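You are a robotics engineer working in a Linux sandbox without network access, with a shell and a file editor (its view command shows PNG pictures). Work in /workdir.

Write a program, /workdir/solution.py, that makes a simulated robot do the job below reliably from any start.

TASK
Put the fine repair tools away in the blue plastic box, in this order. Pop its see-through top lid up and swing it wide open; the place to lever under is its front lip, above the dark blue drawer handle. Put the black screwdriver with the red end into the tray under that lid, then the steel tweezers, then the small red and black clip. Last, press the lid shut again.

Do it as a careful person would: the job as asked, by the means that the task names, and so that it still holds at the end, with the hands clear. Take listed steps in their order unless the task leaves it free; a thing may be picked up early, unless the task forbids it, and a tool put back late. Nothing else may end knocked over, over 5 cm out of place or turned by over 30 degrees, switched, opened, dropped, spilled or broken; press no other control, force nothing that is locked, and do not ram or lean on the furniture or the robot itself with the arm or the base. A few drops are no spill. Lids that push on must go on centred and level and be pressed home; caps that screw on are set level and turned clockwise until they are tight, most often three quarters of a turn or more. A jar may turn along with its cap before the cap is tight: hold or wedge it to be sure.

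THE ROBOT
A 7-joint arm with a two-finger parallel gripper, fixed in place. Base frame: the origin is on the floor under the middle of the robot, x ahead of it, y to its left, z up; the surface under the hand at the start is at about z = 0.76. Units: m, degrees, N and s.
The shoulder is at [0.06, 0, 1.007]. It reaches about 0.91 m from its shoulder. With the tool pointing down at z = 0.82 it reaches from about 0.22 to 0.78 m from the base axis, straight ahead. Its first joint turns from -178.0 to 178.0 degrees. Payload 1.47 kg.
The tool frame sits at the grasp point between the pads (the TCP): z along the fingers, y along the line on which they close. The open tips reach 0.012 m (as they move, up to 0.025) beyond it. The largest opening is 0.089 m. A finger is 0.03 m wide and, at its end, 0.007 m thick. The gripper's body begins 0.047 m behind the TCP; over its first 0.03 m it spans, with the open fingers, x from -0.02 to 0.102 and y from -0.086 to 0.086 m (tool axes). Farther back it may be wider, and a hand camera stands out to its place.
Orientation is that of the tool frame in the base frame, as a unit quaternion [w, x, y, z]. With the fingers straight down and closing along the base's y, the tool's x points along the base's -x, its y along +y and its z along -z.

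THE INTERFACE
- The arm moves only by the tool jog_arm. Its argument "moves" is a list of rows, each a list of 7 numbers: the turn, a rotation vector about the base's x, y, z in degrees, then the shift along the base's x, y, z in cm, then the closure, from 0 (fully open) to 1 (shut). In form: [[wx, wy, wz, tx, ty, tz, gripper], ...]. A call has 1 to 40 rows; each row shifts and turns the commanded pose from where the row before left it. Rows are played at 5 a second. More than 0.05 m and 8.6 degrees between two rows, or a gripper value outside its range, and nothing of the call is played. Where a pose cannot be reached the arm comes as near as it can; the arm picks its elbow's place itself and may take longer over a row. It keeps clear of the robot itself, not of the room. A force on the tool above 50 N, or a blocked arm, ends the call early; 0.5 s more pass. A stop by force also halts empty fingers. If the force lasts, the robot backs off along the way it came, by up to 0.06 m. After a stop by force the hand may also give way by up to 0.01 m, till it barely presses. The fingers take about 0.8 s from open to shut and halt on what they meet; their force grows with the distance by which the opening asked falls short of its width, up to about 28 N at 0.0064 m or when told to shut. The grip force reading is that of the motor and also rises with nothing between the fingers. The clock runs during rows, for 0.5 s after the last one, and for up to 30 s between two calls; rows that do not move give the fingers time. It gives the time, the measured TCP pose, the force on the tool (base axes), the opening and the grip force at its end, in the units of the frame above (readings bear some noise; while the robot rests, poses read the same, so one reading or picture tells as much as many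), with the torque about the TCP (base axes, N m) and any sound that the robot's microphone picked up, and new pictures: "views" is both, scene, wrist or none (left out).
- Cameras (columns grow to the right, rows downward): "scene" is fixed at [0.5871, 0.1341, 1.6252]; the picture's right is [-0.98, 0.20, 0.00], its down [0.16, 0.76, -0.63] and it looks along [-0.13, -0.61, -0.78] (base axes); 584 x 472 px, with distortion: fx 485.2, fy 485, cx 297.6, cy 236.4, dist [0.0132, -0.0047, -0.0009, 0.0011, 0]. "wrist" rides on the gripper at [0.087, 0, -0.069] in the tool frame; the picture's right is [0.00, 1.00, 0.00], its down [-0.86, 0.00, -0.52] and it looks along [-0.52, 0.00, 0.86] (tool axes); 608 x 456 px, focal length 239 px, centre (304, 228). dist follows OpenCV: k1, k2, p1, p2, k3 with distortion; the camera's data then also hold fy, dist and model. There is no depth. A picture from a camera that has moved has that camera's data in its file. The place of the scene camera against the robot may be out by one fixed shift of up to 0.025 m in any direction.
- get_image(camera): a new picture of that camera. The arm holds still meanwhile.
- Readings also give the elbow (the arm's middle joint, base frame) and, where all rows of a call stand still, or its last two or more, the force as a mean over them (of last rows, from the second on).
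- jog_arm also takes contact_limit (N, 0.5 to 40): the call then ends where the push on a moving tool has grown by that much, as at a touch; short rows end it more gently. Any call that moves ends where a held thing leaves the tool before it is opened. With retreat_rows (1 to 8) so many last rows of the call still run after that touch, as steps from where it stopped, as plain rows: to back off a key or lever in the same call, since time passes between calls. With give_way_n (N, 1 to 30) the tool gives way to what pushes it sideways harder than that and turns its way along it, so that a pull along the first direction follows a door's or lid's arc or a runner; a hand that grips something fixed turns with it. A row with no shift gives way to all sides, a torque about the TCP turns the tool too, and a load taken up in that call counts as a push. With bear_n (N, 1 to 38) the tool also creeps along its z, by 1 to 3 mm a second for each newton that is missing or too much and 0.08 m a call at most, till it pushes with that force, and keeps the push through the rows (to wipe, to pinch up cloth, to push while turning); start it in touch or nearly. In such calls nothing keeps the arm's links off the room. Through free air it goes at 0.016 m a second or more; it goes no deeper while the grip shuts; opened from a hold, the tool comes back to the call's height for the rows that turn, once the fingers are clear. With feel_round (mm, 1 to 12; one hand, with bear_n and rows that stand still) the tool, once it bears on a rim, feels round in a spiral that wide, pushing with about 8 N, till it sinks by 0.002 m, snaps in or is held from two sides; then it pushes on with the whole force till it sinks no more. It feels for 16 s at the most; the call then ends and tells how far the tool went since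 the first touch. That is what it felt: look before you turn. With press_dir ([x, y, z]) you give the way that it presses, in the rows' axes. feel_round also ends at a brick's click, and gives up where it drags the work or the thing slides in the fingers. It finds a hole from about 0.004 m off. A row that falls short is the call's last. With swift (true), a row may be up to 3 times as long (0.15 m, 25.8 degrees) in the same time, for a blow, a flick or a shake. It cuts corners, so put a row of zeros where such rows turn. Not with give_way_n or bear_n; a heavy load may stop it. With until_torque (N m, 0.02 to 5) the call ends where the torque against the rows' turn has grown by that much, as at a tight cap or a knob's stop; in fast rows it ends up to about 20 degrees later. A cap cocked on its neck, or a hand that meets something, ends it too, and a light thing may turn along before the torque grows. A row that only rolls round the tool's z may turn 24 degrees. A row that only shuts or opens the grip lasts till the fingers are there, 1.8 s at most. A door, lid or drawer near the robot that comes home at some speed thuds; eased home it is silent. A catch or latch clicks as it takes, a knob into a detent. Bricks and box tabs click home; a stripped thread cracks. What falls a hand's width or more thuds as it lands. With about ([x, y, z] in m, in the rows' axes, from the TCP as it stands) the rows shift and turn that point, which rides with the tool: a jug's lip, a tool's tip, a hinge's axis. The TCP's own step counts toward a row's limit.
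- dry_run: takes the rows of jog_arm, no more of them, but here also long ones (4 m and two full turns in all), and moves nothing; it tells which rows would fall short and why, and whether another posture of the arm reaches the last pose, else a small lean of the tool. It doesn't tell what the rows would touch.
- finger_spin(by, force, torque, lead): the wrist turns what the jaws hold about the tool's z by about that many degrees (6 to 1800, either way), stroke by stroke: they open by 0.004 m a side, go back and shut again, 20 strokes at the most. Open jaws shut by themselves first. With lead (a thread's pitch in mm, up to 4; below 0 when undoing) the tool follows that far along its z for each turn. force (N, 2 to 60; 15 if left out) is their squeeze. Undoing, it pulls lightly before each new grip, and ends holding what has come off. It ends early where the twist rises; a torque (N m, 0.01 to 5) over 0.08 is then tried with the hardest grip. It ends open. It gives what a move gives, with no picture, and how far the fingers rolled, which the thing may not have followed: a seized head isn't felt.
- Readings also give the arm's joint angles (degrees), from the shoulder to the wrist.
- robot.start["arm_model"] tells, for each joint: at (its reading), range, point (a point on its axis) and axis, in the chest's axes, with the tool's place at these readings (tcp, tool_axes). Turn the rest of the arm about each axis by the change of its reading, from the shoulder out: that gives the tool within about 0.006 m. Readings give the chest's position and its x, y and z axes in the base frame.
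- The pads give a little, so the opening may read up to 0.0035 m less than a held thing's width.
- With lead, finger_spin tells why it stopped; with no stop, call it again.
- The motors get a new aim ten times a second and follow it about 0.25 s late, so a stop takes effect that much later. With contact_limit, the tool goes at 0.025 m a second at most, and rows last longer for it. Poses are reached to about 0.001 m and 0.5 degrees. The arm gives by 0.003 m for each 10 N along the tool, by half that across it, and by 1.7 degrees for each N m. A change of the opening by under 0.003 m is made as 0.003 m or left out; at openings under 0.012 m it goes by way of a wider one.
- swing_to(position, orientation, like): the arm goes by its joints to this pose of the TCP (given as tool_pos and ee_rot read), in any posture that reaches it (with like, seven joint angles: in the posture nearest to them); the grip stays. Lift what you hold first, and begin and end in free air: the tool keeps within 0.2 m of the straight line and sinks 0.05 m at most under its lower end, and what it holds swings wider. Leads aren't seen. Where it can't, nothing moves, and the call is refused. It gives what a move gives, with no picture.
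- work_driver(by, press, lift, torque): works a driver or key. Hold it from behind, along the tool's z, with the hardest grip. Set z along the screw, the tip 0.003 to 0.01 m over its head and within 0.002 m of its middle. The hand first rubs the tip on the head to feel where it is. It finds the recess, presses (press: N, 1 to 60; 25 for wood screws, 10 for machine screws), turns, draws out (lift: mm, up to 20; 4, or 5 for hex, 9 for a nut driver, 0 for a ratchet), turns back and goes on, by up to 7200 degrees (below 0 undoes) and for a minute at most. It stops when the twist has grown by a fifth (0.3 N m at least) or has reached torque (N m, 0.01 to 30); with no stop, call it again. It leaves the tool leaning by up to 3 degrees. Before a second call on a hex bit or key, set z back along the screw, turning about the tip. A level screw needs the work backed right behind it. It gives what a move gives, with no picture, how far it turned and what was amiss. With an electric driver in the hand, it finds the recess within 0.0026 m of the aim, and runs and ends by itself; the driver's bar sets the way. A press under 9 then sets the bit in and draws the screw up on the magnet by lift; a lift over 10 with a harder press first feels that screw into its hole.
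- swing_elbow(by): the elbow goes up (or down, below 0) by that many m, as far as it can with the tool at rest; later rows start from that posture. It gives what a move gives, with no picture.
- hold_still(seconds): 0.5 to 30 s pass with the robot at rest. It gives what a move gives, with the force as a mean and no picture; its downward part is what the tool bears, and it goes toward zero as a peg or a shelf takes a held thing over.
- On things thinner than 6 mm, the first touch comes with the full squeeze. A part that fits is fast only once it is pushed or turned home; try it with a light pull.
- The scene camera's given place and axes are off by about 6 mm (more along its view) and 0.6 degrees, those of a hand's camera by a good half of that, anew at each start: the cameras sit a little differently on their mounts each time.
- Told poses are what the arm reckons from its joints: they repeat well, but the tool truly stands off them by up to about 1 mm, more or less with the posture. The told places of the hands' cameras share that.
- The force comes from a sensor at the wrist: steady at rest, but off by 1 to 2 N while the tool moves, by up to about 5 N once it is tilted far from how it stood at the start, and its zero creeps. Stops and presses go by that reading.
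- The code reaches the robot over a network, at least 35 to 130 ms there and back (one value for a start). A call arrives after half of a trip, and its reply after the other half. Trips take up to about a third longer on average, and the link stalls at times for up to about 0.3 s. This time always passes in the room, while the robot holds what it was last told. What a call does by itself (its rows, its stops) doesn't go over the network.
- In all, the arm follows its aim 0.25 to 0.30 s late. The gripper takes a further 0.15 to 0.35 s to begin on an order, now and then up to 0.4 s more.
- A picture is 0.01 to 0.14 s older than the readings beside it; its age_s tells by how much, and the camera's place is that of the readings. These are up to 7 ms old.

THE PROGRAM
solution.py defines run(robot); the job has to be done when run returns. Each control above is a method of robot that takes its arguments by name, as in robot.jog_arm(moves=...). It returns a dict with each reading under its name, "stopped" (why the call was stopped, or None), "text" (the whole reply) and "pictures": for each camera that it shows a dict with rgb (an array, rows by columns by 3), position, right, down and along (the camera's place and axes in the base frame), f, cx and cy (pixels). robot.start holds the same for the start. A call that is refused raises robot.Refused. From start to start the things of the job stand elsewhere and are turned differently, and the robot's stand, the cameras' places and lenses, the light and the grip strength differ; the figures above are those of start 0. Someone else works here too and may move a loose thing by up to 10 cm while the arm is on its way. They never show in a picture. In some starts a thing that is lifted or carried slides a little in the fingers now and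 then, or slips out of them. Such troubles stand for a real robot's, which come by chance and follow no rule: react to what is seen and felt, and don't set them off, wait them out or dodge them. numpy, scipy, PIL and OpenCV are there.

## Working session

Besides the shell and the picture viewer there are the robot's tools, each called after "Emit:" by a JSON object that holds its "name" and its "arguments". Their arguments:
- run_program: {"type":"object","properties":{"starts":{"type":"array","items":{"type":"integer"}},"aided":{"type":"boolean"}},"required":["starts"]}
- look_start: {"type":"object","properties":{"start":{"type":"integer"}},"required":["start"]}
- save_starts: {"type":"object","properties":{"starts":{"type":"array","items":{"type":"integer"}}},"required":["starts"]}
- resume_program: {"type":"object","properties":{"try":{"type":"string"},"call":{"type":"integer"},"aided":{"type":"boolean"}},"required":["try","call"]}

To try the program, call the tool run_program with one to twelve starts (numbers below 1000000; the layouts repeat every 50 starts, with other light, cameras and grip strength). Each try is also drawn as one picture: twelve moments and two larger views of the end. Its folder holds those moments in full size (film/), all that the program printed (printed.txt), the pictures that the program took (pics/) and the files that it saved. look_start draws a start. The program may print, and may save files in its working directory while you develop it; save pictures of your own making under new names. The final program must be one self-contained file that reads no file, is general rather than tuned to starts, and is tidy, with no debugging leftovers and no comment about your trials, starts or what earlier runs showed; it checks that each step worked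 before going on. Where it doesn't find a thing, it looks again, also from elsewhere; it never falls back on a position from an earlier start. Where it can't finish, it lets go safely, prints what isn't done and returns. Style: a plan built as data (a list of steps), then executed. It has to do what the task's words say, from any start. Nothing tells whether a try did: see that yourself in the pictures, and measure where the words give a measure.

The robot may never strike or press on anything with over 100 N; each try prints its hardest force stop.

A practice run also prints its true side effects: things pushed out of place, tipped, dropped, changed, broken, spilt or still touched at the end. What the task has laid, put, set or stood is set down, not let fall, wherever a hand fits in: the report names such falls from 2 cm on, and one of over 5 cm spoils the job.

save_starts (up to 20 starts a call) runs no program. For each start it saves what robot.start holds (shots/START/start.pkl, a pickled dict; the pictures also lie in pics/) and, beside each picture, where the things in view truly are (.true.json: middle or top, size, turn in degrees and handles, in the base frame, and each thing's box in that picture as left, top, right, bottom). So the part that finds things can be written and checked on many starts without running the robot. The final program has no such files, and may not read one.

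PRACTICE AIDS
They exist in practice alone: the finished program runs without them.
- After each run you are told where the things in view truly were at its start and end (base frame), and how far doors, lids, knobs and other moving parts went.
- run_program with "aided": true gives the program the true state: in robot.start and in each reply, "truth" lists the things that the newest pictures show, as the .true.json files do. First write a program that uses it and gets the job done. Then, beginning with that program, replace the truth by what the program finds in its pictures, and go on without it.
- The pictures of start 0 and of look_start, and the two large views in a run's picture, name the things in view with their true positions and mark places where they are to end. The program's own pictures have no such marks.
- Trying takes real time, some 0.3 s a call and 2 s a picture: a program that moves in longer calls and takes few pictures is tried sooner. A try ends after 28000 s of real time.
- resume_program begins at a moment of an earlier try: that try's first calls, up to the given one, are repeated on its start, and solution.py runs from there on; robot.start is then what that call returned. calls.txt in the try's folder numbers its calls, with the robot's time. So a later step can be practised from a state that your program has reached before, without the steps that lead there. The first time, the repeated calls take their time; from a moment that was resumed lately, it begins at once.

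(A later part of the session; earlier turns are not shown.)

```bash
cd /workdir && cat src/2_vision.py
```

```text
# ------------------------------------------------------------------ pictures

# What one finger hides from the wrist camera, shut, a third open and open (in focal lengths).
FINGER_OUTLINES = np.array([
    [[.09, .09], [.00, .09], [.00, .30], [.00, .77], [.85, .77], [.26, .43], [.16, .21]],
    [[.22, .08], [.11, .08], [.09, .30], [.15, .77], [.92, .77], [.44, .40], [.32, .25]],
    [[.52, .17], [.40, .17], [.34, .37], [.48, .77], [1.25, .77], [.92, .55], [.70, .50]]])
HOUSING_EDGE = 0.76

# The silhouette of an open finger's end (tool frame).
FINGER_END = np.array([[0.015, 0.0518, 0.0], [0.015, 0.0518, 0.0100], [0.015, 0.0462, 0.0100],
                       [0.014, 0.0444, 0.0092], [-0.014, 0.0444, 0.0092], [-0.014, 0.0444, -0.010]])


class View:
    """A picture of the wrist camera, with the channels BRIGHT, WARM, GREEN and RED.
    They are NaN wherever the view is blocked."""

    def __init__(self, picture, mount_error=np.zeros(3), width=None):
        self.axes = np.array([picture["right"], picture["down"], picture["along"]], float)
        self.position = picture["position"] + mount_error @ self.axes
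        self.f = picture["f"]
        self.centre = np.array([picture["cx"], picture["cy"]])
        rgb = picture["rgb"].astype(np.float32)
        red, green, blue = np.log(rgb + 0.12 * np.percentile(rgb, 80) + 1).transpose(2, 0, 1)
        bright = (red + green + blue) / 3
        self.image = np.dstack([bright - np.percentile(bright, 80), red - blue, green - (red + blue) / 2,
                                red - np.maximum(green, blue)]).astype(np.float32)
        self.plain = rgb / np.float32(np.percentile(rgb, 80))
        if width is not None:
            outline = np.apply_along_axis(lambda row: np.interp(width, (0, 0.03, FULL_OPEN), row), 0, FINGER_OUTLINES)
            for side in (-1, 1):
                self.blot(self.centre + self.f * (outline * [side, 1] - mount_error[:2] / 0.1))
            self.image[int(self.centre[1] + self.f * HOUSING_EDGE):] = np.nan

    def blot(self, outline):
        cv2.fillPoly(self.image, [np.clip(outline, -5000, 5000).astype(np.int32)], (np.nan,) * 4)

    def without(self, points):
        """The same view with the convex body of these points blotted out."""
        other = copy(self)
        other.image = self.image.copy()
        other.blot(cv2.convexHull(self.project(points).astype(np.float32))[:, 0])
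        return other

    def project(self, points):
        local = (np.asarray(points) - self.position) @ self.axes.T
        return self.centre + self.f * local[..., :2] / np.maximum(local[..., 2:], 1e-3)

    def sample(self, points):
        """The channels at a 2-d array of points, channel first."""
        pixels = self.project(points).astype(np.float32)
        seen = cv2.remap(self.image, pixels, None, cv2.INTER_LINEAR, borderValue=(np.nan,) * 4)
        return np.ascontiguousarray(seen.transpose(2, 0, 1))

    def edges(self, grid, cell):
        """How crisp an edge runs through each point of a level grid, as a vector of twice its angle."""
        pixels = self.project(grid).astype(np.float32)
        flat = cv2.remap(self.plain, pixels, None, cv2.INTER_CUBIC, borderMode=cv2.BORDER_REPLICATE)
        blur = max(0.0006, 0.75 * np.linalg.norm(grid.mean((0, 1)) - self.position) / self.f) / cell
        fine, soft = cv2.GaussianBlur(flat, (0, 0), blur), cv2.GaussianBlur(flat, (0, 0), 2.3 * blur)
        down, right = np.gradient(fine - 0.7 * soft, 1000 * cell, axis=(0, 1))
        nearby = cv2.dilate((down ** 2 + right ** 2).sum(-1), np.ones((2 * round(0.0018 / cell) + 1,) * 2))
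        return np.array([(down ** 2 - right ** 2).sum(-1), (-2 * down * right).sum(-1)]) / (nearby + 0.02 ** 2)


BRIGHT, WARM, GREEN, RED, EDGE = range(5)


def ramp(value, low, high):
    """0 at low, 1 at high, and 0 for what is hidden."""
    return np.fmin(np.fmax((value - low) / (high - low), 0), 1)


def contrast(a, b):
    return np.abs(a[BRIGHT] - b[BRIGHT]) + np.abs(a[WARM] - b[WARM]) + np.abs(a[GREEN] - b[GREEN])


def peak(score, start, spans, rounds=4):
    """The parameters within spans of start at which score, a function of many rows, is highest."""
    grid = np.array(list(product(np.linspace(-1, 1, 13), repeat=len(spans)))) * spans
    for _ in range(rounds):
        scores = np.nan_to_num(score(start + grid), nan=-np.inf)
        start, grid = start + grid[scores.argmax()], grid / 3
    return start, float(scores.max())


def astride(outline, eye, gap, spacing):
    """Points on either side of a line, as an eye sees it: those to its right, those to its left."""
    lengths = np.r_[0, np.cumsum(np.linalg.norm(np.diff(outline, axis=0), axis=1))]
    marks = np.arange(spacing / 2, lengths[-1], spacing)
    points = np.stack([np.interp(marks, lengths, column) for column in outline.T], -1)
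    across = np.cross(points - eye, np.gradient(points, axis=0))
    across *= gap / np.linalg.norm(across, axis=1, keepdims=True)
    return points + across, points - across


def find_mount_error(pictures, pose):
    """How far the wrist camera sits from its told place (in its own axes), judged by the open
    fingers. They stay dark in all pictures, while the ground behind them changes."""
    view = View({**pictures[-1], "rgb": np.max([picture["rgb"] for picture in pictures], 0)})
    ends = FINGER_END * [1, -1, 1], FINGER_END[::-1]
    finger, ground = np.hstack([astride(pose.at(end), view.position, 0.0008, 0.002) for end in ends])

    def sharpness(errors):
        shifts = (errors @ view.axes)[:, None]
        return (view.sample(ground - shifts) - view.sample(finger - shifts))[BRIGHT].mean(1)
    return peak(sharpness, np.zeros(3), [0.01] * 3)


# ------------------------------------------------------------------ seeing the box

def placed(rows, points):
    """Points of the box's frame in the base frame, for each row (x, y, yaw)."""
    turns = turn("z", rows[:, 2:])
    return points @ turns.transpose(0, 2, 1) + np.c_[rows[:, :2], np.full(len(rows), TABLE)][:, None]


def spot_box(view):
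    """Roughly where the box stands: a dark blue handle under the middle of a blue tray's side."""
    def blue(rows, points):
        return -view.sample(placed(rows, points - HANDLE * [1, 1, 0]))[WARM]

    rows = block(*SEARCHED, (0, 0), 0.005)
    handle = blue(rows, HANDLE + block((-0.001, 0.005), (-0.015, 0.015), (0, 0), 0.008)).mean(1)
    flanks = blue(rows, HANDLE + block((0, 0), (-0.04, 0.04), (0, 0), 0.1)).max(1)
    dark_blue = ramp(handle - flanks, 0.1, 0.6)
    likeliest = np.argsort(-dark_blue)[:400]
    yaws = np.arange(-90, 61, 3)
    rows = np.array([[*rows[k, :2], yaw] for k in likeliest for yaw in yaws])
    inside, outside = (blue(rows, np.array(list(product(np.linspace(-0.065, 0.065, 7), (-y, y), [0.08]))))
                       for y in (0.062, 0.1))
    tray = ramp(inside, 0.0, 0.2) * ramp(inside - outside, 0.0, 0.3)
    scores = np.repeat(dark_blue[likeliest], len(yaws)) * tray.mean(1)
    x, y, yaw = rows[scores.argmax()]
    return Place(Place(np.array([x, y, TABLE]), yaw).at(-HANDLE * [1, 1, 0]), yaw, scores.max())


def fit_box(view, guess):
    """The place near the guess at which the outlines of the blue rim and handle fit the picture."""
    angles = np.radians(np.arange(7.5, 360, 15))
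    circle = np.c_[np.cos(angles), np.sin(angles)]
    rounded = np.sign(circle) * [BOX_HALF_DEPTH - 0.017, BOX_HALF_WIDTH - 0.017] + 0.016 * circle
    rim = np.vstack([np.insert(rounded, 2, z, 1) for z in (TRAY_FLOOR - 0.001, RIM_HEIGHT)])
    handle = HANDLE + np.vstack([np.insert(circle * [0.025, 0.012], 0, x, 1) for x in (0, 0.007)])
    for gap, spans in ((0.004, (0.02, 0.02, 12)), (0.0015, (0.004, 0.004, 3))):
        pairs = []
        for body in (rim, handle):
            hull = cv2.convexHull(view.project(guess.at(body)).astype(np.float32), returnPoints=False)[:, 0]
            pairs.append(astride(body[np.r_[hull, hull[0]]], guess.local(view.position), gap, 0.005))
        inside, outside = np.hstack(pairs)

        def blue_within(rows):
            step = view.sample(placed(rows, outside)) - view.sample(placed(rows, inside))
            return np.nan_to_num(np.tanh(step[WARM] / 0.4)).mean(1)
        (x, y, yaw), score = peak(blue_within, np.r_[guess.p[:2], guess.yaw], spans, 2)
        guess = Place(np.array([x, y, TABLE]), yaw, score)
    return guess


def raised_lid(view, box):
    """The angle at which the lid's blue lip shows best, and how well."""
    angles = np.arange(45.0, 110.0)

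    def blue(ys):
        points = block((LIP_FRONT + 0.001, LIP_FRONT + 0.001), ys, (LIP_BOTTOM + 0.003, LIP_TOP - 0.003), 0.003)
        return -view.sample(np.array([on_lid(box, angle, points) for angle in angles]))[WARM].mean(1)
    scores = np.nan_to_num(blue((-0.012, 0.012)) - np.maximum(blue((0.021, 0.03)), blue((-0.03, -0.021))))
    return angles[scores.argmax()], scores.max()


# ------------------------------------------------------------------ seeing the things

def level(value, half):
    """Grows from 0 towards 1 with the value and is a half at half; hidden counts for a third."""
    value = np.maximum(value, 0)
    return np.nan_to_num(value / (value + half), nan=0.33, copy=False)


def ridge(at, x, half_width, least):
    """How clearly a strip stands out from the ground on both of its sides."""
    middle, left, right = at(x, 0), at(x, half_width), at(x, -half_width)
    return level(np.minimum(contrast(middle, left), contrast(middle, right)), least + contrast(left, right))


def red_patch(at, x, half_length, half_width):
    """How clearly a patch of just this size is red."""
    inside = [at(x + i * (half_length - 0.002), j * (half_width - 0.002))[RED] for i in (-1, 1) for j in (-1, 1)]
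    around = [at(x + i * half_length, j * (half_width + 0.0035))[RED] for i in (-1, 0, 1) for j in (-1, 1)]
    around += [at(x + i * (half_length + 0.009), 0)[RED] for i in (-1, 1)]
    redness = (np.mean(inside, 0) + np.min(inside, 0)) / 2
    return ramp(redness, 0.15, 0.4) * level(redness - np.fmax.reduce(around), 0.4)


def black(colour):
    return ramp(colour[BRIGHT], -0.5, -1.2) * ramp(colour[RED], 0.5, 0.25)


# Each of these tells, from 0 to 1, how much the colours at(x, y) of a thing's frame look like it.

def like_screwdriver(at):
    grip = np.mean([black(at(x, 0)) for x in np.linspace(-0.038, 0.016, 7)], 0) ** 2
    edges = np.mean([level(at(x, side * 0.0075)[BRIGHT] - at(x, side * 0.003)[BRIGHT], 0.15)
                     for x in np.linspace(-0.036, 0.012, 5) for side in (-1, 1)], 0)
    shaft = np.mean([ridge(at, x, 0.004, 0.15) for x in np.linspace(0.030, 0.053, 5)], 0)
    return np.sqrt(red_patch(at, -0.050, 0.0058, 0.004) * grip * (0.4 + 0.6 * edges) * shaft)


def like_tweezers(at):
    """Bare steel takes on any colour, so what counts is an outline that tapers and ends."""
    def lengthwise(xs, ys):
        return sum(at(x, y)[EDGE] for x, y in np.broadcast(xs, ys)) / len(xs)

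    outline = [np.maximum(*[-lengthwise([x, x], (-0.0015, 0.0015)) for x in (-0.0542, -0.0555)])]
    for xs in np.split(np.linspace(-0.05, 0.049, 18), 3):
        half_widths = np.interp(xs, (-0.052, -0.012, 0.002, 0.054), (0.0041, 0.005, 0.005, 0.0011))
        outline += [lengthwise(xs, half_widths), lengthwise(xs, -half_widths)]
    strays = [lengthwise(np.linspace(-0.047, 0.007, 7), 0), lengthwise((0.062, 0.066, 0.070), 0),
              *[lengthwise((-0.061, -0.065, -0.069), y) for y in (-0.004, 0.004)],
              np.max([lengthwise((0.046, 0.052, 0.058, 0.064), side * y)
                      for side in (-1, 1) for y in (0.004, 0.0055, 0.007)], 0)]
    fit = 1 / np.mean(1 / np.maximum(outline, 0.05), 0) - 0.2 * np.maximum(strays, 0).sum(0)
    return fit * (1 - 0.6 * np.mean([black(at(x, 0)) for x in (-0.03, -0.015, 0, 0.015)], 0))


def like_clip(at):
    end = [at(x, y) for x, y in ((-0.006, -0.0035), (-0.006, 0.0035), (-0.011, -0.003), (-0.011, 0.003))]
    edges = np.mean([level(at(x, y)[BRIGHT] - np.mean(end, 0)[BRIGHT], 0.3)
                     for x, y in ((-0.009, 0.009), (-0.009, -0.009), (-0.017, 0.002), (-0.017, -0.002))], 0)
    dark = np.mean([black(colour) for colour in end], 0)
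    return red_patch(at, 0.0052, 0.0082, 0.006) * (0.1 + 0.9 * dark) * (0.6 + 0.4 * edges)


def best_matches(view, thing, middle, half_sizes, yaws, cell, count=1):
    """The likeliest places of a thing within half_sizes of the middle, turned from it by one of the yaws."""
    rim = int((thing.length / 2 + 0.022) / cell)
    columns, rows = (2 * int(half / cell) + 1 for half in half_sizes)
    xs, ys = (cell * (np.arange(n + 2 * rim) - n // 2 - rim) for n in (columns, rows))
    grid = middle.at(np.dstack([*np.meshgrid(xs, ys), np.full((len(ys), len(xs)), thing.seen_at)]))
    flat, edges = view.sample(grid)[[BRIGHT, WARM, GREEN, RED, BRIGHT]], view.edges(grid, cell)
    hidden = np.isnan(flat[BRIGHT])
    best, headings = np.zeros((2, rows, columns))
    for yaw in yaws:
        steps = turn("z", yaw)[:2, :2] / cell
        flat[EDGE] = np.where(hidden, 0.15, np.tensordot(turn("z", 2 * yaw)[:2, 0], edges, 1))

        def at(x, y):
            i, j = np.rint(steps @ (x, y)).astype(int) + rim
            return flat[:, j:j + rows, i:i + columns]
        scores = thing.likeness(at)
        headings[scores > best] = yaw
        best = np.fmax(best, scores)
    places, apart = [], int(0.03 / cell)
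    for _ in range(count):
        j, i = np.unravel_index(best.argmax(), best.shape)
        places.append(Place(middle.at([xs[i + rim], ys[j + rim], 0]), wrap(middle.yaw + headings[j, i]), best[j, i]))
        best[max(j - apart, 0):j + apart, max(i - apart, 0):i + apart] = 0
    return places


def sight_near(view, thing, guess, within=(0.008, 0.008)):
    """The thing's exact place near a guess."""
    return best_matches(view, thing, guess, within, thing.turn_step * np.linspace(-1.5, 1.5, 13), 0.0005)[0]


def sightings(view, thing, middle, half_sizes):
    """A few likely places of a thing, the best first."""
    coarse = best_matches(view, thing, middle, half_sizes, np.arange(0, 360, thing.turn_step), 0.0016, 4)
    return sorted((sight_near(view, thing, place) for place in coarse), key=lambda place: -place.score)


def sightings_on_table(view, thing):
    """Likely places of a thing on the part of the table that the view shows well."""
    heading = np.degrees(np.arctan2(view.axes[1, 1], view.axes[1, 0]))
    foot, height = Place(np.r_[view.position[:2], TABLE], heading), view.position[2] - TABLE
    middle = replace(foot, p=foot.at([0.55 * height, 0, 0]))
    return sightings(view, thing, middle, (0.7 * height, 0.85 * height))


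@dataclass(frozen=True)
class Thing:
    """A tool to put away. Its frame lies under its middle, with x along it."""
    name: str
    length: float
    height: float
    seen_at: float     # the height of what shows of it from above
    likeness: object
    sure: float        # the likeness from which a close look counts
    turn_step: float   # how finely its heading has to be searched
    holds: tuple       # where along it the fingers may take it, the best first
    spot: tuple        # where in the tray it is to lie

    def axis(self, place):
        return place.at(block((-self.length / 2, self.length / 2), (0, 0), (0, 0), 0.008))


SCREWDRIVER = Thing("screwdriver", 0.112, 0.009, 0.007, like_screwdriver, 0.45, 4, (-0.012, -0.003, -0.022), (0, 0.035))
TWEEZERS = Thing("tweezers", 0.110, 0.004, 0.003, like_tweezers, 0.47, 3, (-0.008, 0.006, -0.022), (0, 0.005))
CLIP = Thing("clip", 0.027, 0.010, 0.008, like_clip, 0.33, 15, (0.0, 0.006, -0.006), (-0.04, -0.025))
```

```bash
cd /workdir && cat src/3_arm.py
```

```text
# ------------------------------------------------------------------ the arm

class Arm:
    """Moves the tool from pose to pose and keeps the robot's latest reply."""

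    def __init__(self, robot):
        self.robot = robot
        self.reply = robot.start
        self.opening = FULL_OPEN
        self.holding = False
        self.clicked = False

    @property
    def pose(self):
        w, x, y, z = self.reply["ee_rot"]
        return Pose(np.array(self.reply["tool_pos"]), Rotation.from_quat([x, y, z, w]).as_matrix())

    @property
    def width(self):
        return self.reply["grip_width"]

    @property
    def closure(self):
        return float(np.clip(1 - self.opening / FULL_OPEN, 0, 1))

    def call(self, control, **arguments):
        try:
            self.reply = control(**arguments)
        except self.robot.Refused as refusal:
            raise Trouble(f"the robot refused a move ({refusal})") from refusal

    def rows(self, poses, step):
        rows, here = [], self.pose
        for goal in poses:
            for pose in between(here, goal, step):
                spin = Rotation.from_matrix(pose.axes @ here.axes.T).as_rotvec(degrees=True)
                rows.append([*spin.tolist(), *((pose.p - here.p) * 100).tolist(), self.closure])
                here = pose
        return rows

    def play(self, rows, **options):
        """Plays the rows and tells whether something stopped them."""
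        for first in range(0, len(rows), 40):
            self.call(self.robot.jog_arm, moves=rows[first:first + 40], **options)
            self.clicked |= "click" in str(self.reply.get("heard", ""))
            if self.holding and self.width < 0.003:
                self.holding = False
                raise Slipped("it slipped out of the fingers")
            if self.reply["stopped"]:
                return True
        return False

    def move(self, *poses, step=0.04):
        """Goes through these poses, in free air."""
        if self.play(self.rows(poses, step)):
            raise Trouble(f"the arm was stopped ({self.reply['stopped']})")
        if np.linalg.norm(self.pose.p - poses[-1].p) > 0.01:
            raise Trouble("the arm fell short of its goal")

    def feel(self, *poses, limit, step=0.002):
        """Goes slowly through these poses and tells whether it met that force on the way."""
        return self.play(self.rows(poses, step), contact_limit=limit)

    def touch(self, goal, beyond, limit):
        """Feels its way to the goal and on by the shift beyond, until it meets something. A stop short
        of the goal may be noise, so it tries again. Tells by how much it stayed short."""
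        way = beyond / np.linalg.norm(beyond)
        for _ in range(3):
            stopped = self.feel(goal.shifted(beyond), limit=limit, step=0.001)
            short = (goal.p - self.pose.p) @ way
            if not stopped or short < 0.001:
                break
        return short

    def set_opening(self, opening):
        if opening != self.opening:
            self.opening = opening
            self.play([[0.0] * 6 + [self.closure]] * 3)

    def swing(self, pose):
        """Goes to the pose by the joints, ending with the elbow up."""
        x, y, z, w = Rotation.from_matrix(pose.axes).as_quat().tolist()
        like = [float(bearing(pose.p)), 10.0, 0.0, 90.0, 0.0, 80.0, float(wrist_roll(pose))]
        self.call(self.robot.swing_to, position=pose.p.tolist(), orientation=[w, x, y, z], like=like)

    def raise_elbow(self):
        """Brings the elbow back up if it has drifted aside."""
        if abs(self.reply["joint angles"][2]) > 20:
            self.call(self.robot.swing_elbow, by=0.2)

    def picture(self):
        self.play([[0.0] * 6 + [self.closure]], views="wrist")
        return self.reply["pictures"]["wrist"]
```

```bash
cd /workdir && cat src/4_job.py
```

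```text
# ------------------------------------------------------------------ the job

SURVEY_STATIONS = np.array([[0.28, -0.10, 1.0], [0.28, -0.36, 1.0], [0.28, -0.62, 1.0],
                            [0.43, -0.55, 1.0], [0.48, -0.33, 1.0], [0.56, -0.13, 1.0]])
SURVEY_SHIFTS = np.array([[0, 0, 0], [0.05, 0.10, -0.04], [-0.01, -0.08, -0.06]])
DETOURS = ((-0.08, 0.19), (-0.22, 0.10), (-0.23, 0.0), (-0.22, -0.15))
CARRY_HEIGHT, CLUTTER_HEIGHT = 0.035, 0.125
GRIP_OPENING, RELEASE_OPENING = 0.029, 0.022
NOTHING = np.zeros((0, 3))


def standing_on(height, xy, axes, opening):
    """The pose with the fingertips at xy and their lowest corner at this height."""
    pose = Pose.putting(TIPS, [*xy[:2], height], axes)
    return pose.shifted(UP * (height - pose.at(finger_points(opening))[:, 2].min()))


def gap_between(points, others):
    """The least distance between two sets of points, as seen from above."""
    return np.linalg.norm(points[:, None, :2] - others[None, :, :2], axis=2).min(initial=1.0)


class Job:
    """What the robot knows about the room, and the steps of the job with their checks."""

    def __init__(self, robot):
        self.arm = Arm(robot)
        self.mount_error = None
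        self.surveys = 0
        self.table_views = None
        self.box = None
        self.box_view = None
        self.lid = 0.0
        self.swung = self.latched = False
        self.in_tray = {}
        self.last_laid = None
        self.load = NOTHING
        self.taken_from = None
        self.failed_grips = []
        self.missed_at = []

    # ---- getting about

    def clearance(self, pose, opening, with_fingers=True):
        if self.box is None:
            return np.inf
        parts = [body_points(opening)] + ([finger_points(opening), self.load] if with_fingers else [])
        return box_clearance(self.box, self.lid, pose.at(np.vstack(parts)))

    def ways_to(self, goal):
        """Ways to the goal, the best first. A held thing stays low until it is beside the box."""
        here = self.arm.pose

        def at_least(pose, height):
            return drawn_in(pose.at_height(max(TABLE + height, pose.at(TIPS)[2])))

        def beside_box(xy, height, axes):
            return drawn_in(Pose.putting(TIPS, self.box.at([*xy, height]), axes))

        if self.arm.holding and here.at(TIPS)[2] < TABLE + TRAY_FLOOR:
            for xy in sorted(DETOURS, key=lambda xy: np.linalg.norm(self.box.at([*xy, 0]) - here.p)):
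                yield [beside_box(xy, CARRY_HEIGHT, goal.axes), beside_box(xy, CLUTTER_HEIGHT, goal.axes), goal]
        turning = between(here, goal, 1.0, 30)
        for height in (CLUTTER_HEIGHT, 0.2, 0.3):
            yield [at_least(here, height), at_least(goal, height), goal]
            for xy in DETOURS:
                yield [at_least(here, height), beside_box(xy, height, turning[len(turning) // 2].axes),
                       at_least(goal, height), goal]

    def travel(self, goal):
        """Goes to the goal by the first way that keeps clear of the box and its lid."""
        here, opening = self.arm.pose, self.arm.opening
        needed = min(0.02, self.clearance(here, opening) - 0.002, self.clearance(goal, opening) - 0.002)
        for way in self.ways_to(goal):
            poses = [pose for a, b in zip([here, *way], way) for pose in between(a, b, 0.02, 12)]
            if all(spare_reach(pose) > -0.002 and self.clearance(pose, opening) >= needed for pose in poses):
                return self.arm.move(*way, step=0.015 if self.arm.holding else 0.04)
        raise Trouble("there is no clear way")

    def let_go(self):
        """Sets down what the hand holds, where it came from if possible, and rises."""
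        arm = self.arm
        with suppress(Trouble):
            if arm.holding:
                self.travel(self.taken_from.shifted(UP * 0.03))
        with suppress(Trouble):
            if arm.holding:
                arm.feel(arm.pose.at_height(TABLE - 0.005), limit=3)
                self.release()
        self.load = NOTHING
        with suppress(Trouble):
            pose = arm.pose
            if self.clearance(pose, arm.opening) < 0.02 or pose.at(TIPS)[2] < TABLE + 0.05:
                arm.move(drawn_in(pose.shifted(pose.axes[:, 2] * -0.06)), step=0.015)

    # ---- looking

    def look(self):
        return View(self.arm.picture(), self.mount_error, self.arm.width)

    def around_box(self, view):
        """The view without what the box hides of the table."""
        return view.without(self.box.at(block((HANDLE[0], BOX_HALF_DEPTH), (-BOX_HALF_WIDTH, BOX_HALF_WIDTH), (0, RIM_HEIGHT), 1)))

    def survey(self):
        """Takes pictures of the whole table, each time from other places."""
        arm, pictures = self.arm, []
        stations = SURVEY_STATIONS + SURVEY_SHIFTS[self.surveys % len(SURVEY_SHIFTS)]
        poses = [drawn_in(Pose(p, hand_axes(max(0, bearing(p) + 35)))) for p in stations]
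        if not self.surveys:
            arm.swing(poses[0].shifted(UP * 0.1))
        self.surveys += 1
        for pose in poses:
            if self.clearance(pose, FULL_OPEN) > 0.03:
                self.travel(pose)
                arm.raise_elbow()
                arm.set_opening(FULL_OPEN)
                pictures.append(arm.picture())
        if self.mount_error is None:
            self.mount_error = find_mount_error(pictures, arm.pose)[0]
        self.table_views = [View(picture, self.mount_error, FULL_OPEN) for picture in pictures]

    def look_at_box(self):
        """Brings the box's place and the lid's angle up to date."""
        for stand, heading in (([-0.10, 0.09, 0.26], -28), ([-0.13, 0.05, 0.25], -12)):
            self.travel(drawn_in(Pose(self.box.at(stand), hand_axes(self.box.yaw + heading, 25))))
            self.arm.raise_elbow()
            self.arm.set_opening(FULL_OPEN)
            self.box_view = self.look()
            box = fit_box(self.box_view, self.box)
            if box.score < 0.25:
                box = fit_box(self.box_view, spot_box(self.box_view))
            if box.score > 0.25:
                angle, score = raised_lid(self.box_view, box)
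                self.box, self.lid = box, angle if score + box.score > 0.75 else 0.0
                return
        raise Trouble("the box is not to be seen")

    def find_box(self):
        self.survey()
        guesses = [fit_box(view, spot_box(view)) for view in self.table_views]
        best = max(guesses, key=lambda guess: guess.score)
        if best.score < 0.2:
            raise Trouble("the box is not to be seen")
        self.box = best

    def box_is_found(self):
        if self.box is not None:
            self.look_at_box()
        return self.box is not None

    # ---- the lid

    def pop_lid(self):
        """Puts the lower of the open fingers under the lip and lifts it along its arc."""
        def finger(angle, x, z):
            axes = hand_axes(self.box.yaw, min(80, 90 - angle / 2), roll=90)
            return Pose.putting(OPEN_FINGER_TIP, on_lid(self.box, angle, [x, 0, z]), axes)

        arm, forward = self.arm, turn("z", self.box.yaw)[:, 0]
        self.travel(finger(0, -0.225, 0.10))
        arm.move(finger(0, -0.21, -0.015))
        arm.move(finger(0, -0.183, -0.015), step=0.01)
        rim = -0.173 - arm.touch(finger(0, -0.173, -0.015), 0.004 * forward, limit=1.2)
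        if not arm.feel(finger(0, rim, -0.009), finger(10, rim, -0.009), limit=8, step=0.003):
            arm.feel(*[finger(angle, -0.165, -0.009) for angle in np.arange(10, LID_LIFTED + 1, 10)], limit=5, step=0.005)
        free = arm.pose.shifted(arm.pose.axes @ [0, 0.01, -0.03])
        arm.move(free, free.shifted(-0.07 * forward), step=0.02)
        self.lid = LID_LIFTED

    def lid_is_up(self):
        self.look_at_box()
        return self.lid > 55

    def swing_lid(self):
        """Pushes the raised lid back from its inside with the shut fingers."""
        def tips(angle, x, z):
            return Pose.putting(TIPS, on_lid(self.box, angle, [x, 0, z]), hand_axes(self.box.yaw, 85, roll=90))

        start = min(self.lid, 80)
        self.travel(tips(start, -0.14, -0.14))
        self.arm.set_opening(0.0)
        self.arm.move(tips(start, -0.13, -0.10), tips(start, -0.10, -0.04), step=0.02)
        self.swung = not self.arm.feel(tips(start, -0.10, ROOF_INSIDE), tips(82, -0.11, ROOF_INSIDE),
                                       tips(LID_WIDE_OPEN, -0.115, ROOF_INSIDE), limit=2.5, step=0.004)
        self.lid = LID_WIDE_OPEN
        self.arm.move(tips(90, -0.11, -0.10), step=0.02)

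    def lid_is_wide_open(self):
        self.look_at_box()
        return self.swung and self.lid > 80

    def shut_lid(self):
        """Draws the lid down with a corner of the shut fingers and presses it into its catch."""
        def corner(angle, pitch, z=ROOF_OUTSIDE):
            y = np.interp(angle, (20, 70), (0, 0.03))
            axes = hand_axes(self.box.yaw - 25, np.interp(angle, (20, 70), (25, pitch)), roll=180)
            return Pose.putting(TIPS_BACK_CORNER, on_lid(self.box, angle, [-0.153, y, z]), axes)

        arm, start = self.arm, np.clip(self.lid + 20, 60, LID_WIDE_OPEN + 13)
        pitch = next((p for p in range(30, 66, 5) if spare_reach(corner(start, p).shifted(UP * 0.055)) > 0.006), 65)
        arm.set_opening(0.0)
        self.travel(corner(start, pitch).shifted(UP * 0.055))
        arm.feel(corner(start, pitch), limit=3, step=0.005)
        if np.linalg.norm(arm.pose.p - corner(start, pitch).p) > 0.012:
            arm.move(arm.pose.shifted(UP * 0.04))
            raise Trouble("the fingers did not get behind the lid")
        arm.clicked = False
        arm.feel(*[corner(angle, pitch) for angle in np.linspace(start - 8, 6, 12)], limit=5, step=0.005)
        arm.feel(corner(0, pitch, ROOF_OUTSIDE - 0.012), limit=7, step=0.001)
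        roof = self.box.local(arm.pose.at(TIPS_BACK_CORNER))[2] - HINGE[2]
        self.latched = arm.clicked or roof < ROOF_OUTSIDE + 0.0005
        arm.move(arm.pose.shifted(UP * 0.06))
        self.lid = 0.0

    def lid_is_shut(self):
        self.look_at_box()
        return self.latched and self.lid == 0

    # ---- the things

    def grip_for(self, thing, place):
        """The most upright pose that takes the thing where it lies, or None."""
        def cost(option):
            hold, flip, skew, pitch, side = option
            return (3 * abs(side) + (0.6 * pitch if pitch > 0 else -1.5 * pitch) + 4 * thing.holds.index(hold)
                    + 1.5 * abs(skew) + 900 * max(0, -hold if flip else hold)
                    + (place.yaw + flip - bearing(place.p)) % 360 / 60)

        options = product(thing.holds, (0, 180), (0, -8, 8), range(-20, 31, 5), range(-24, 25, 3))
        for hold, flip, skew, pitch, side in sorted(options, key=cost):
            middle = place.at([hold, 0, thing.height / 2])
            pose = standing_on(place.p[2], middle, hand_axes(place.yaw + flip + skew, pitch, side), GRIP_OPENING)
            pose = pose.shifted((middle - pose.p) @ pose.axes[:, 1] * pose.axes[:, 1] * [1, 1, 0])
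            above = pose.shifted(UP * 0.055)
            if (reachable(pose) and reachable(above)
                    and all(np.linalg.norm(pose.p - failed) > 0.005 for failed in self.failed_grips)
                    and min(self.clearance(p, GRIP_OPENING, False) for p in (pose, above)) > 0.008):
                return pose
        return None

    def look_closer(self, thing, guess):
        """Looks at a likely place from above. Returns where the thing lies around there, or None."""
        self.travel(drawn_in(self.grip_for(thing, guess).shifted(UP * 0.13)))
        self.arm.set_opening(FULL_OPEN)
        view = self.around_box(self.look())
        place = sight_near(view, thing, guess)
        if place.score > max(0.5 * thing.sure, min(thing.sure, 2 * thing.sure - guess.score)):
            return place
        place = sightings(view, thing, guess, (0.13, 0.13))[0]
        return place if place.score > thing.sure else None

    def locate(self, thing):
        """Finds the thing: on the tray, in the pictures of the table at hand, or else in new ones."""
        if thing in self.in_tray:
            return self.in_tray.pop(thing)
        for _ in range(2):
            if self.table_views is None:
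                self.survey()
            guesses = [place for view in self.table_views for place in sightings_on_table(self.around_box(view), thing)]
            tried = []
            for guess in sorted(guesses, key=lambda guess: -guess.score):
                is_new = all(np.linalg.norm(guess.p - other.p) > 0.03 for other in tried)
                if is_new and len(tried) < 3 and guess.score > 0.4 * thing.sure and self.grip_for(thing, guess):
                    tried.append(guess)
                    place = self.look_closer(thing, guess)
                    if place:
                        return place
            self.table_views = None
        raise Trouble(f"the {thing.name} could not be found")

    def confirm(self, view, thing, place):
        """The thing's place in a new view. A place where it was missed and then found again stands."""
        seen = sight_near(view, thing, place)
        if seen.score > 0.4 * thing.sure:
            return seen
        if all(np.linalg.norm(place.p - missed) > 0.01 for missed in self.missed_at):
            self.missed_at.append(place.p)
            raise Trouble(f"the {thing.name} is no longer there")
        return place

    def pick(self, thing, place):
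        """Takes the thing, looking on the way down whether it still lies there."""
        arm = self.arm
        arm.set_opening(GRIP_OPENING)
        for height in (0.045, 0.008):
            grip = self.grip_for(thing, place)
            if grip is None:
                raise Trouble(f"the {thing.name} cannot be reached")
            if height > 0.04 or lean_between(grip, arm.pose) > 12:
                self.travel(grip.shifted(UP * 0.045))
            arm.move(grip.shifted(UP * height), step=0.015)
            view = self.look()
            place = self.confirm(view, thing, place)
        if arm.touch(grip, UP * -0.006, limit=2) > 0.007:
            self.failed_grips.append(grip.p)
            raise Trouble("something lies under the fingers")
        if abs(grip.axes[2, 1]) > 0.02:
            arm.set_opening(0.016)
            arm.feel(arm.pose.shifted(UP * -0.006), limit=2, step=0.001)
        arm.set_opening(0.0)
        self.taken_from = arm.pose
        if not 0.005 < arm.width < 0.016:
            self.release()
            raise Trouble(f"the fingers missed the {thing.name}")
        arm.holding = True
        ground = arm.pose.at(finger_points(arm.width))[:, 2].min()
        place = self.confirm(view, thing, replace(place, p=np.r_[place.p[:2], ground]))
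        self.load = (thing.axis(place) - arm.pose.p) @ arm.pose.axes * [1, 0, 1]
        arm.move(arm.pose.shifted(UP * 0.03), step=0.01)

    def lay_pose(self, thing):
        """The pose that lays the held thing flat on a free part of the tray's floor."""
        def cost(option):
            back, y, heading, side = option
            return 900 * abs(back) + 500 * abs(y - thing.spot[1]) + 0.8 * abs(heading) + abs(side)

        along = self.load[-1] - self.load[0]
        pitch = max(0.0, np.degrees(np.arctan(along[2] / along[0])) * -1)
        others = np.vstack([NOTHING, *[other.axis(place) for other, place in self.in_tray.items()]])
        options = product((0, -0.005, -0.01), np.linspace(-0.035, 0.035, 15), (0, 12, -12), range(-21, 22, 3))
        for room, (back, y, heading, side) in product((0.010, 0.006, 0.0), sorted(options, key=cost)):
            floor = self.box.at([thing.spot[0] + back, y, TRAY_FLOOR])
            pose = Pose.putting(self.load.mean(0), floor, hand_axes(self.box.yaw + heading, pitch, side))
            pose = standing_on(floor[2], pose.at(TIPS), pose.axes, 0.01)
            if (reachable(pose) and reachable(pose.shifted(UP * 0.045))
                    and gap_between(pose.at(np.vstack([self.load, finger_points(RELEASE_OPENING)])), others) > room
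                    and self.clearance(pose, RELEASE_OPENING, False) > 0.004):
                return pose
        raise Trouble("the tray cannot be reached")

    def check_load(self, thing):
        """Looks how far the held thing has slid along the fingers."""
        ends = self.arm.pose.at(self.load[[0, -1]])
        along = (ends[1] - ends[0]) / thing.length
        expected = Place(ends.mean(0), np.degrees(np.arctan2(along[1], along[0])))
        seen = sight_near(self.look(), thing, expected, within=(0.02, 0.003))
        if seen.score > 0.3 * thing.sure:
            self.load = self.load + ((seen.p - expected.p) @ along * along) @ self.arm.pose.axes

    def release(self):
        arm = self.arm
        arm.move(arm.pose.shifted(UP * (0.001 + 0.007 * abs(arm.pose.axes[2, 1]))))
        arm.holding, self.load = False, NOTHING
        arm.set_opening(RELEASE_OPENING)
        arm.move(arm.pose.shifted(UP * 0.04), step=0.01)

    def stow(self, thing):
        arm, self.last_laid = self.arm, None
        self.pick(thing, self.locate(thing))
        self.travel(self.lay_pose(thing).shifted(UP * 0.042))
        self.check_load(thing)
        goal = self.lay_pose(thing)
        arm.move(goal.shifted(UP * 0.042), goal.shifted(UP * 0.025), step=0.01)
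        if not arm.feel(goal.shifted(UP * 0.006), limit=3, step=0.004):
            arm.touch(goal.shifted(UP * 0.002), UP * -0.007, limit=1.5)
        self.release()
        self.last_laid = thing

    def is_stowed(self, thing):
        """Looks whether the thing lies in the tray, within its walls."""
        self.look_at_box()
        floor = replace(self.box, p=self.box.at([0, 0, TRAY_FLOOR]))
        for place in sightings(self.box_view, thing, floor, TRAY_HALF_SIZES):
            inside = (np.abs(floor.local(thing.axis(place))[:, :2]) < TRAY_HALF_SIZES).all()
            if place.score > thing.sure * (0.3 if inside and self.last_laid is thing else 0.85):
                self.in_tray[thing] = place
                return inside
        return False


# ------------------------------------------------------------------ the plan

@dataclass(frozen=True)
class Step:
    words: str
    action: object
    check: object
    arguments: tuple = ()
    tries: int = 3


PLAN = [
    Step("find the box", Job.find_box, Job.box_is_found),
    Step("pop the lid up", Job.pop_lid, Job.lid_is_up),
    Step("swing the lid wide open", Job.swing_lid, Job.lid_is_wide_open),
    *[Step(f"put the {thing.name} into the tray", Job.stow, Job.is_stowed, (thing,), tries=6)
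      for thing in (SCREWDRIVER, TWEEZERS, CLIP)],
    Step("press the lid shut", Job.shut_lid, Job.lid_is_shut),
]


def carry_out(job, step):
    """Tries a step until its check passes. After any mishap the table is looked over afresh."""
    for _ in range(step.tries):
        for part in (step.action, step.check):
            try:
                done = part(job, *step.arguments)
            except Trouble as trouble:
                print(f"While trying to {step.words}: {trouble}.")
                job.let_go()
                done = False
        if done:
            return True
        job.table_views = None
    return False


def run(robot):
    job = Job(robot)
    for number, step in enumerate(PLAN):
        if not carry_out(job, step):
            print("Not done:", "; ".join(left.words for left in PLAN[number:]) + ".")
            return
    print("All three tools are in the tray and the lid is shut.")
```

```bash
cd /workdir && cat dev/wrap.py dev/sum.py dev/edit.py; ls runs | tail -30; cat dev/sv.py dev/data.py
```

```text
# ======================= development logging only
import pickle, inspect, time, traceback
LOG, KNOWN = [], {}
NAMES = {'screwdriver': 'precision screwdriver', 'tweezers': 'steel tweezers', 'clip': 'red clip'}
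def note(arm, tag, cams):
    r = arm.reply
    for x in r.get('truth') or []:
        old = KNOWN.get(x['name'])
        if old and x['name'] in (*NAMES.values(), 'blue organiser box') and np.linalg.norm(np.subtract(old['centre'], x['centre'])) > 0.004 and x['centre'][2] < 0.81:
            print('   MOVED', x['name'], old['centre'], old.get('yaw'), '->', x['centre'], x.get('yaw'), x.get('tilt'), 'at', tag)
        KNOWN[x['name']] = x
    LOG.append(dict(tag=tag, truth=r.get('truth'), known=dict(KNOWN), p=arm.pose.p, axes=arm.pose.axes, width=arm.width, clock=r['clock'], cams={c: 0 for c in cams}))
_picture = Arm.picture
def picture(arm):
    p = _picture(arm); tag = '?'
    for f in inspect.stack()[1:5]:
        v = f.frame.f_locals; n = NAMES.get(getattr(v.get('thing'), 'name', ''), '')
        t = {'survey': 'survey', 'look_closer': 'far ' + n, 'pick': ('near ' if v.get('height', 0) > 0.02 else 'down ') + n, 'check_load': 'over ' + n, 'is_stowed': 'tray ' + n,
             'box_is_found': 'box', 'lid_is_up': 'lifted', 'lid_is_wide_open': 'opened', 'lid_is_shut': 'shut'}.get(f.function)
        if t: tag = t; break
    note(arm, tag, ['wrist']); return p
Arm.picture = picture
def show(v):
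    if isinstance(v, Place): return f"[{v.p[0]:.4f} {v.p[1]:.4f} {v.p[2]:.3f} y{v.yaw:.0f} s{v.score:.2f}]"
    if isinstance(v, Pose):
        l, t = lean_and_twist(v.axes); return f"<{v.at(TIPS).round(4).tolist()} h{t:.0f} pitch{np.degrees(np.arcsin(-v.axes[2,0])):.0f} side{np.degrees(np.arcsin(v.axes[2,1])):.0f} spare{spare_reach(v):.3f}>"
    if isinstance(v, (list, tuple)): return ' '.join(show(x) for x in v)
    if isinstance(v, float): return f"{v:.4f}"
    return str(v)
ARM = []
def trace(owner, name, extra=lambda a: ''):
    f = getattr(owner, name) if owner else globals()[name]
    def g(*a, **k):
        v = f(*a, **k); r = ARM[0].reply
        print(f"{r['clock']:6.1f} {name} {' '.join(x.name for x in a if isinstance(x, Thing))} -> {show(v)} {extra(a)}"); return v
    if owner: setattr(owner, name, g)
    else: globals()[name] = g
def state(a):
    r = ARM[0].reply; return f"{show(ARM[0].pose)} F{r['ft_force']} w{r['grip_width']} j{np.round(r['joint angles']).astype(int).tolist()} {(r['stopped'] or '')[:18]} {r.get('heard', '')}"
def true_of(a):
    t = KNOWN.get(NAMES[a[1].name]); return f"true {t['centre']} {t['yaw']} tilt {t.get('tilt')}" if t else ''
for n in ('raised_lid', 'find_mount_error'): trace(None, n)
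trace(Job, 'look_at_box', lambda a: f"{show(a[0].box)} lid {a[0].lid} true {KNOWN.get('organiser lid', {}).get('now')} {KNOWN.get('blue organiser box', {}).get('centre')}")
trace(Job, 'pick', lambda a: show(a[0].taken_from) + ' w' + str(ARM[0].width)); trace(Job, 'lay_pose'); trace(Job, 'look_closer', lambda a: 'guess ' + show(a[2]) + ' ' + true_of(a))
trace(Job, 'check_load', lambda a: f"load {show(Place(a[0].arm.pose.at(a[0].load.mean(0)), 0))} {true_of(a)}")
trace(Arm, 'touch', state); trace(Arm, 'feel', state)
_sightings, _near = sightings, sight_near
def sightings(views, thing, *a):
    v = _sightings(views, thing, *a)
    if inspect.stack()[1].function != 'sightings_on_table': print('       sightings', thing.name, show(v[:2]), true_of([0, thing]))
    return v
def sight_near(views, thing, *a, **k):
    v = _near(views, thing, *a, **k)
    if inspect.stack()[1].function in ('confirm', 'check_load'): print('       near', thing.name, show(v), true_of([0, thing]))
    return v
_let_go = Job.let_go
def let_go(job):
    print('   TROUBLE', traceback.format_exc().strip().split('\n')[-1], state(0), job.arm.reply['stopped']); _let_go(job)
Job.let_go = let_go
_init = Arm.__init__
def init(arm, robot):
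    _init(arm, robot); ARM.append(arm); note(arm, 'start', ['scene', 'wrist'])
Arm.__init__ = init
_run = run
def run(robot):
    t = time.process_time()
    try: _run(robot)
    except Exception: traceback.print_exc()
    finally:
        pickle.dump(LOG, open('log.pkl', 'wb')); print('cpu', round(time.process_time() - t), 'clock', ARM[0].reply['clock']); print('\n' * 3000)
import sys,glob,re
for f in sorted(glob.glob(f'/workdir/runs/{sys.argv[1]}*/printed.txt'),key=lambda f:int(f.split('start')[1].split('/')[0])):
    L=[l.rstrip() for l in open(f) if l.strip()]
    print('==',f.split('/')[-2],L[-2][:60],'|',L[-1])
    for l in L:
        if re.search('TROUBLE|MOVED|Traceback|Error',l) or ('look_closer' in l and '-> None' in l): print('   ',re.sub(r' F\[.*?\]| spare[-\d.]+|<run_path>.','',l.strip())[:175])
def edit(p,*pairs):
    s=open(p).read()
    for a,b in pairs:
        assert s.count(a)==1,(a,s.count(a)); s=s.replace(a,b)
    open(p,'w').write(s)
011_start20
011_start23
011_start25
011_start26
011_start3
011_start36
011_start37
011_start7
012_start13
012_start14
012_start20
012_start23
012_start25
012_start26
012_start29
012_start37
012_start39
012_start7
013_start54
013_start56
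013_start58
013_start59
013_start61
013_start65
013_start68
013_start69
013_start72
013_start73
013_start78
013_start88
exec(open('/workdir/dev/data.py').read())
import time
thing={'s':SCREWDRIVER,'t':TWEEZERS,'c':CLIP}[sys.argv[1]]
S=[s for s in shots(sys.argv[2]) if s.cam=='wrist']; calibrate(S)
F=[]
for run in sorted({s.run for s in S}):
    X=[s for s in S if s.run==run and s.tag.startswith('survey')][:6]
    t=X[-1].place(thing.name)
    if t is None: continue
    V=[s.view.without(X[-1].box.at(block((-.091,.087),(-.077,.077),(0,.088),1))) for s in X]
    t0=time.time()
    c=sorted([(p,v) for v in V for p in sightings_on_table(v,thing)],key=lambda p:-p[0].score)
    ok=lambda p:np.linalg.norm((p.p-t.p)[:2])<0.02
    print(run[-12:],len(X),' '.join(f"{p.score:.2f}{'*' if ok(p) else ' '}" for p,v in c[:8]),f'  {time.time()-t0:.1f}s',flush=True)
    F+=[(p,v,run) for p,v in c if not ok(p)][:2]
F.sort(key=lambda r:-r[0].score)
sheet([crop(v,p,dz=thing.seen_at) for p,v,r in F[:12]],f'v/f{sys.argv[1]}.png',6,[f'{p.score:.2f} {r[-7:]} {p.p[:2].round(2)}' for p,v,r in F[:12]])
import json, glob, pickle, os, sys, numpy as np, cv2
sys.path.insert(0, '/workdir')
np.set_printoptions(precision=4, suppress=True, linewidth=200)
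SRC = ''.join(open(f'/workdir/src/{f}').read() for f in ('1_head.py', '2_vision.py'))
exec(compile(SRC, 'src', 'exec'), globals())
def picture(f):
    c = json.load(open(f[:-4] + '.json'))
    c = {k: (np.array(v) if isinstance(v, list) else v) for k, v in c.items()}
    c['rgb'] = cv2.imread(f)[:, :, ::-1].copy(); return c
MOUNT = {}
NAMES = {'screwdriver': 'precision screwdriver', 'tweezers': 'steel tweezers', 'clip': 'red clip'}
class Shot:
    def __init__(s, run, l, cam, file): s.run, s.tag, s.l, s.cam, s.file, s.truth = run, l['tag'], l, cam, file, l['known']
    @property
    def view(s):
        p = picture(s.file); v = View(p, MOUNT.get(s.run, np.zeros(3)), s.l['width']); v.rgb = p['rgb']; return v
    @property
    def box(s):
        l = s.truth['organiser lid']; ax = l['axis']; yaw = np.degrees(np.arctan2(-ax[0], ax[1]))
        return Place(np.array(l['pivot']) - turn('z', yaw) @ HINGE, yaw)
    @property
    def lid(s): return s.truth['organiser lid']['now']
    def place(s, name):
        t = s.truth.get(NAMES.get(name, name))
        return t and Place(np.array(t['centre']), t['yaw'])
    @property
    def name(s): return s.run.split('/')[-1] + ' ' + s.tag
def shots(pattern='runs/*'):
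    out = []
    for run in sorted(glob.glob('/workdir/' + pattern)):
        if not os.path.exists(run + '/log.pkl'): continue
        L = pickle.load(open(run + '/log.pkl', 'rb'))
        if not isinstance(L, list) or not L or not L[-1].get('known'): continue
        for cam in ('wrist', 'scene'):
            files = sorted(glob.glob(f'{run}/pics/*_{cam}.png')); ls = [l for l in L if cam in l['cams']]
            if len(files) != len(ls): print('mismatch', run, cam, len(files), len(ls)); continue
            out += [Shot(run, l, cam, f) for l, f in zip(ls, files)]
    return out
def sheet(tiles, out, cols, labels=None):
    H = max(t.shape[0] for t in tiles); W = max(t.shape[1] for t in tiles)
    o = np.zeros((H * ((len(tiles) + cols - 1) // cols), W * min(cols, len(tiles)), 3), np.uint8)
    for k, t in enumerate(tiles):
        t = np.clip(t, 0, 255).astype(np.uint8)
        if t.ndim == 2: t = np.dstack([t] * 3)
        t = np.ascontiguousarray(t)
        if labels: cv2.putText(t, labels[k], (2, 10), 0, 0.35, (255, 255, 0), 1)
        o[(k // cols) * H:(k // cols) * H + t.shape[0], (k % cols) * W:(k % cols) * W + t.shape[1]] = t
    cv2.imwrite('/workdir/' + out, o[:, :, ::-1])
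def crop(v, pl, hx=0.08, hy=0.03, res=0.0006, dz=0):
    xs = np.arange(-hx, hx, res); ys = np.arange(-hy, hy, res)
    g = np.stack([*np.meshgrid(xs, ys), np.zeros((len(ys), len(xs))) + dz], -1)
    return cv2.remap(v.rgb, v.project(pl.at(g)).astype(np.float32), None, cv2.INTER_LINEAR)

def calibrate(S, say=False):
    for run in sorted({s.run for s in S}):
        X = [s for s in S if s.run == run and s.cam == 'wrist' and (s.tag in ('start', 'box') or s.tag.startswith('survey')) and s.l['width'] > 0.088][:7]
        MOUNT[run], sc = find_mount_error([picture(s.file) for s in X], Pose(X[-1].l['p'], X[-1].l['axes']))
        if say: print(run[-12:], (MOUNT[run] * 1000).round(1), round(sc, 2))
```

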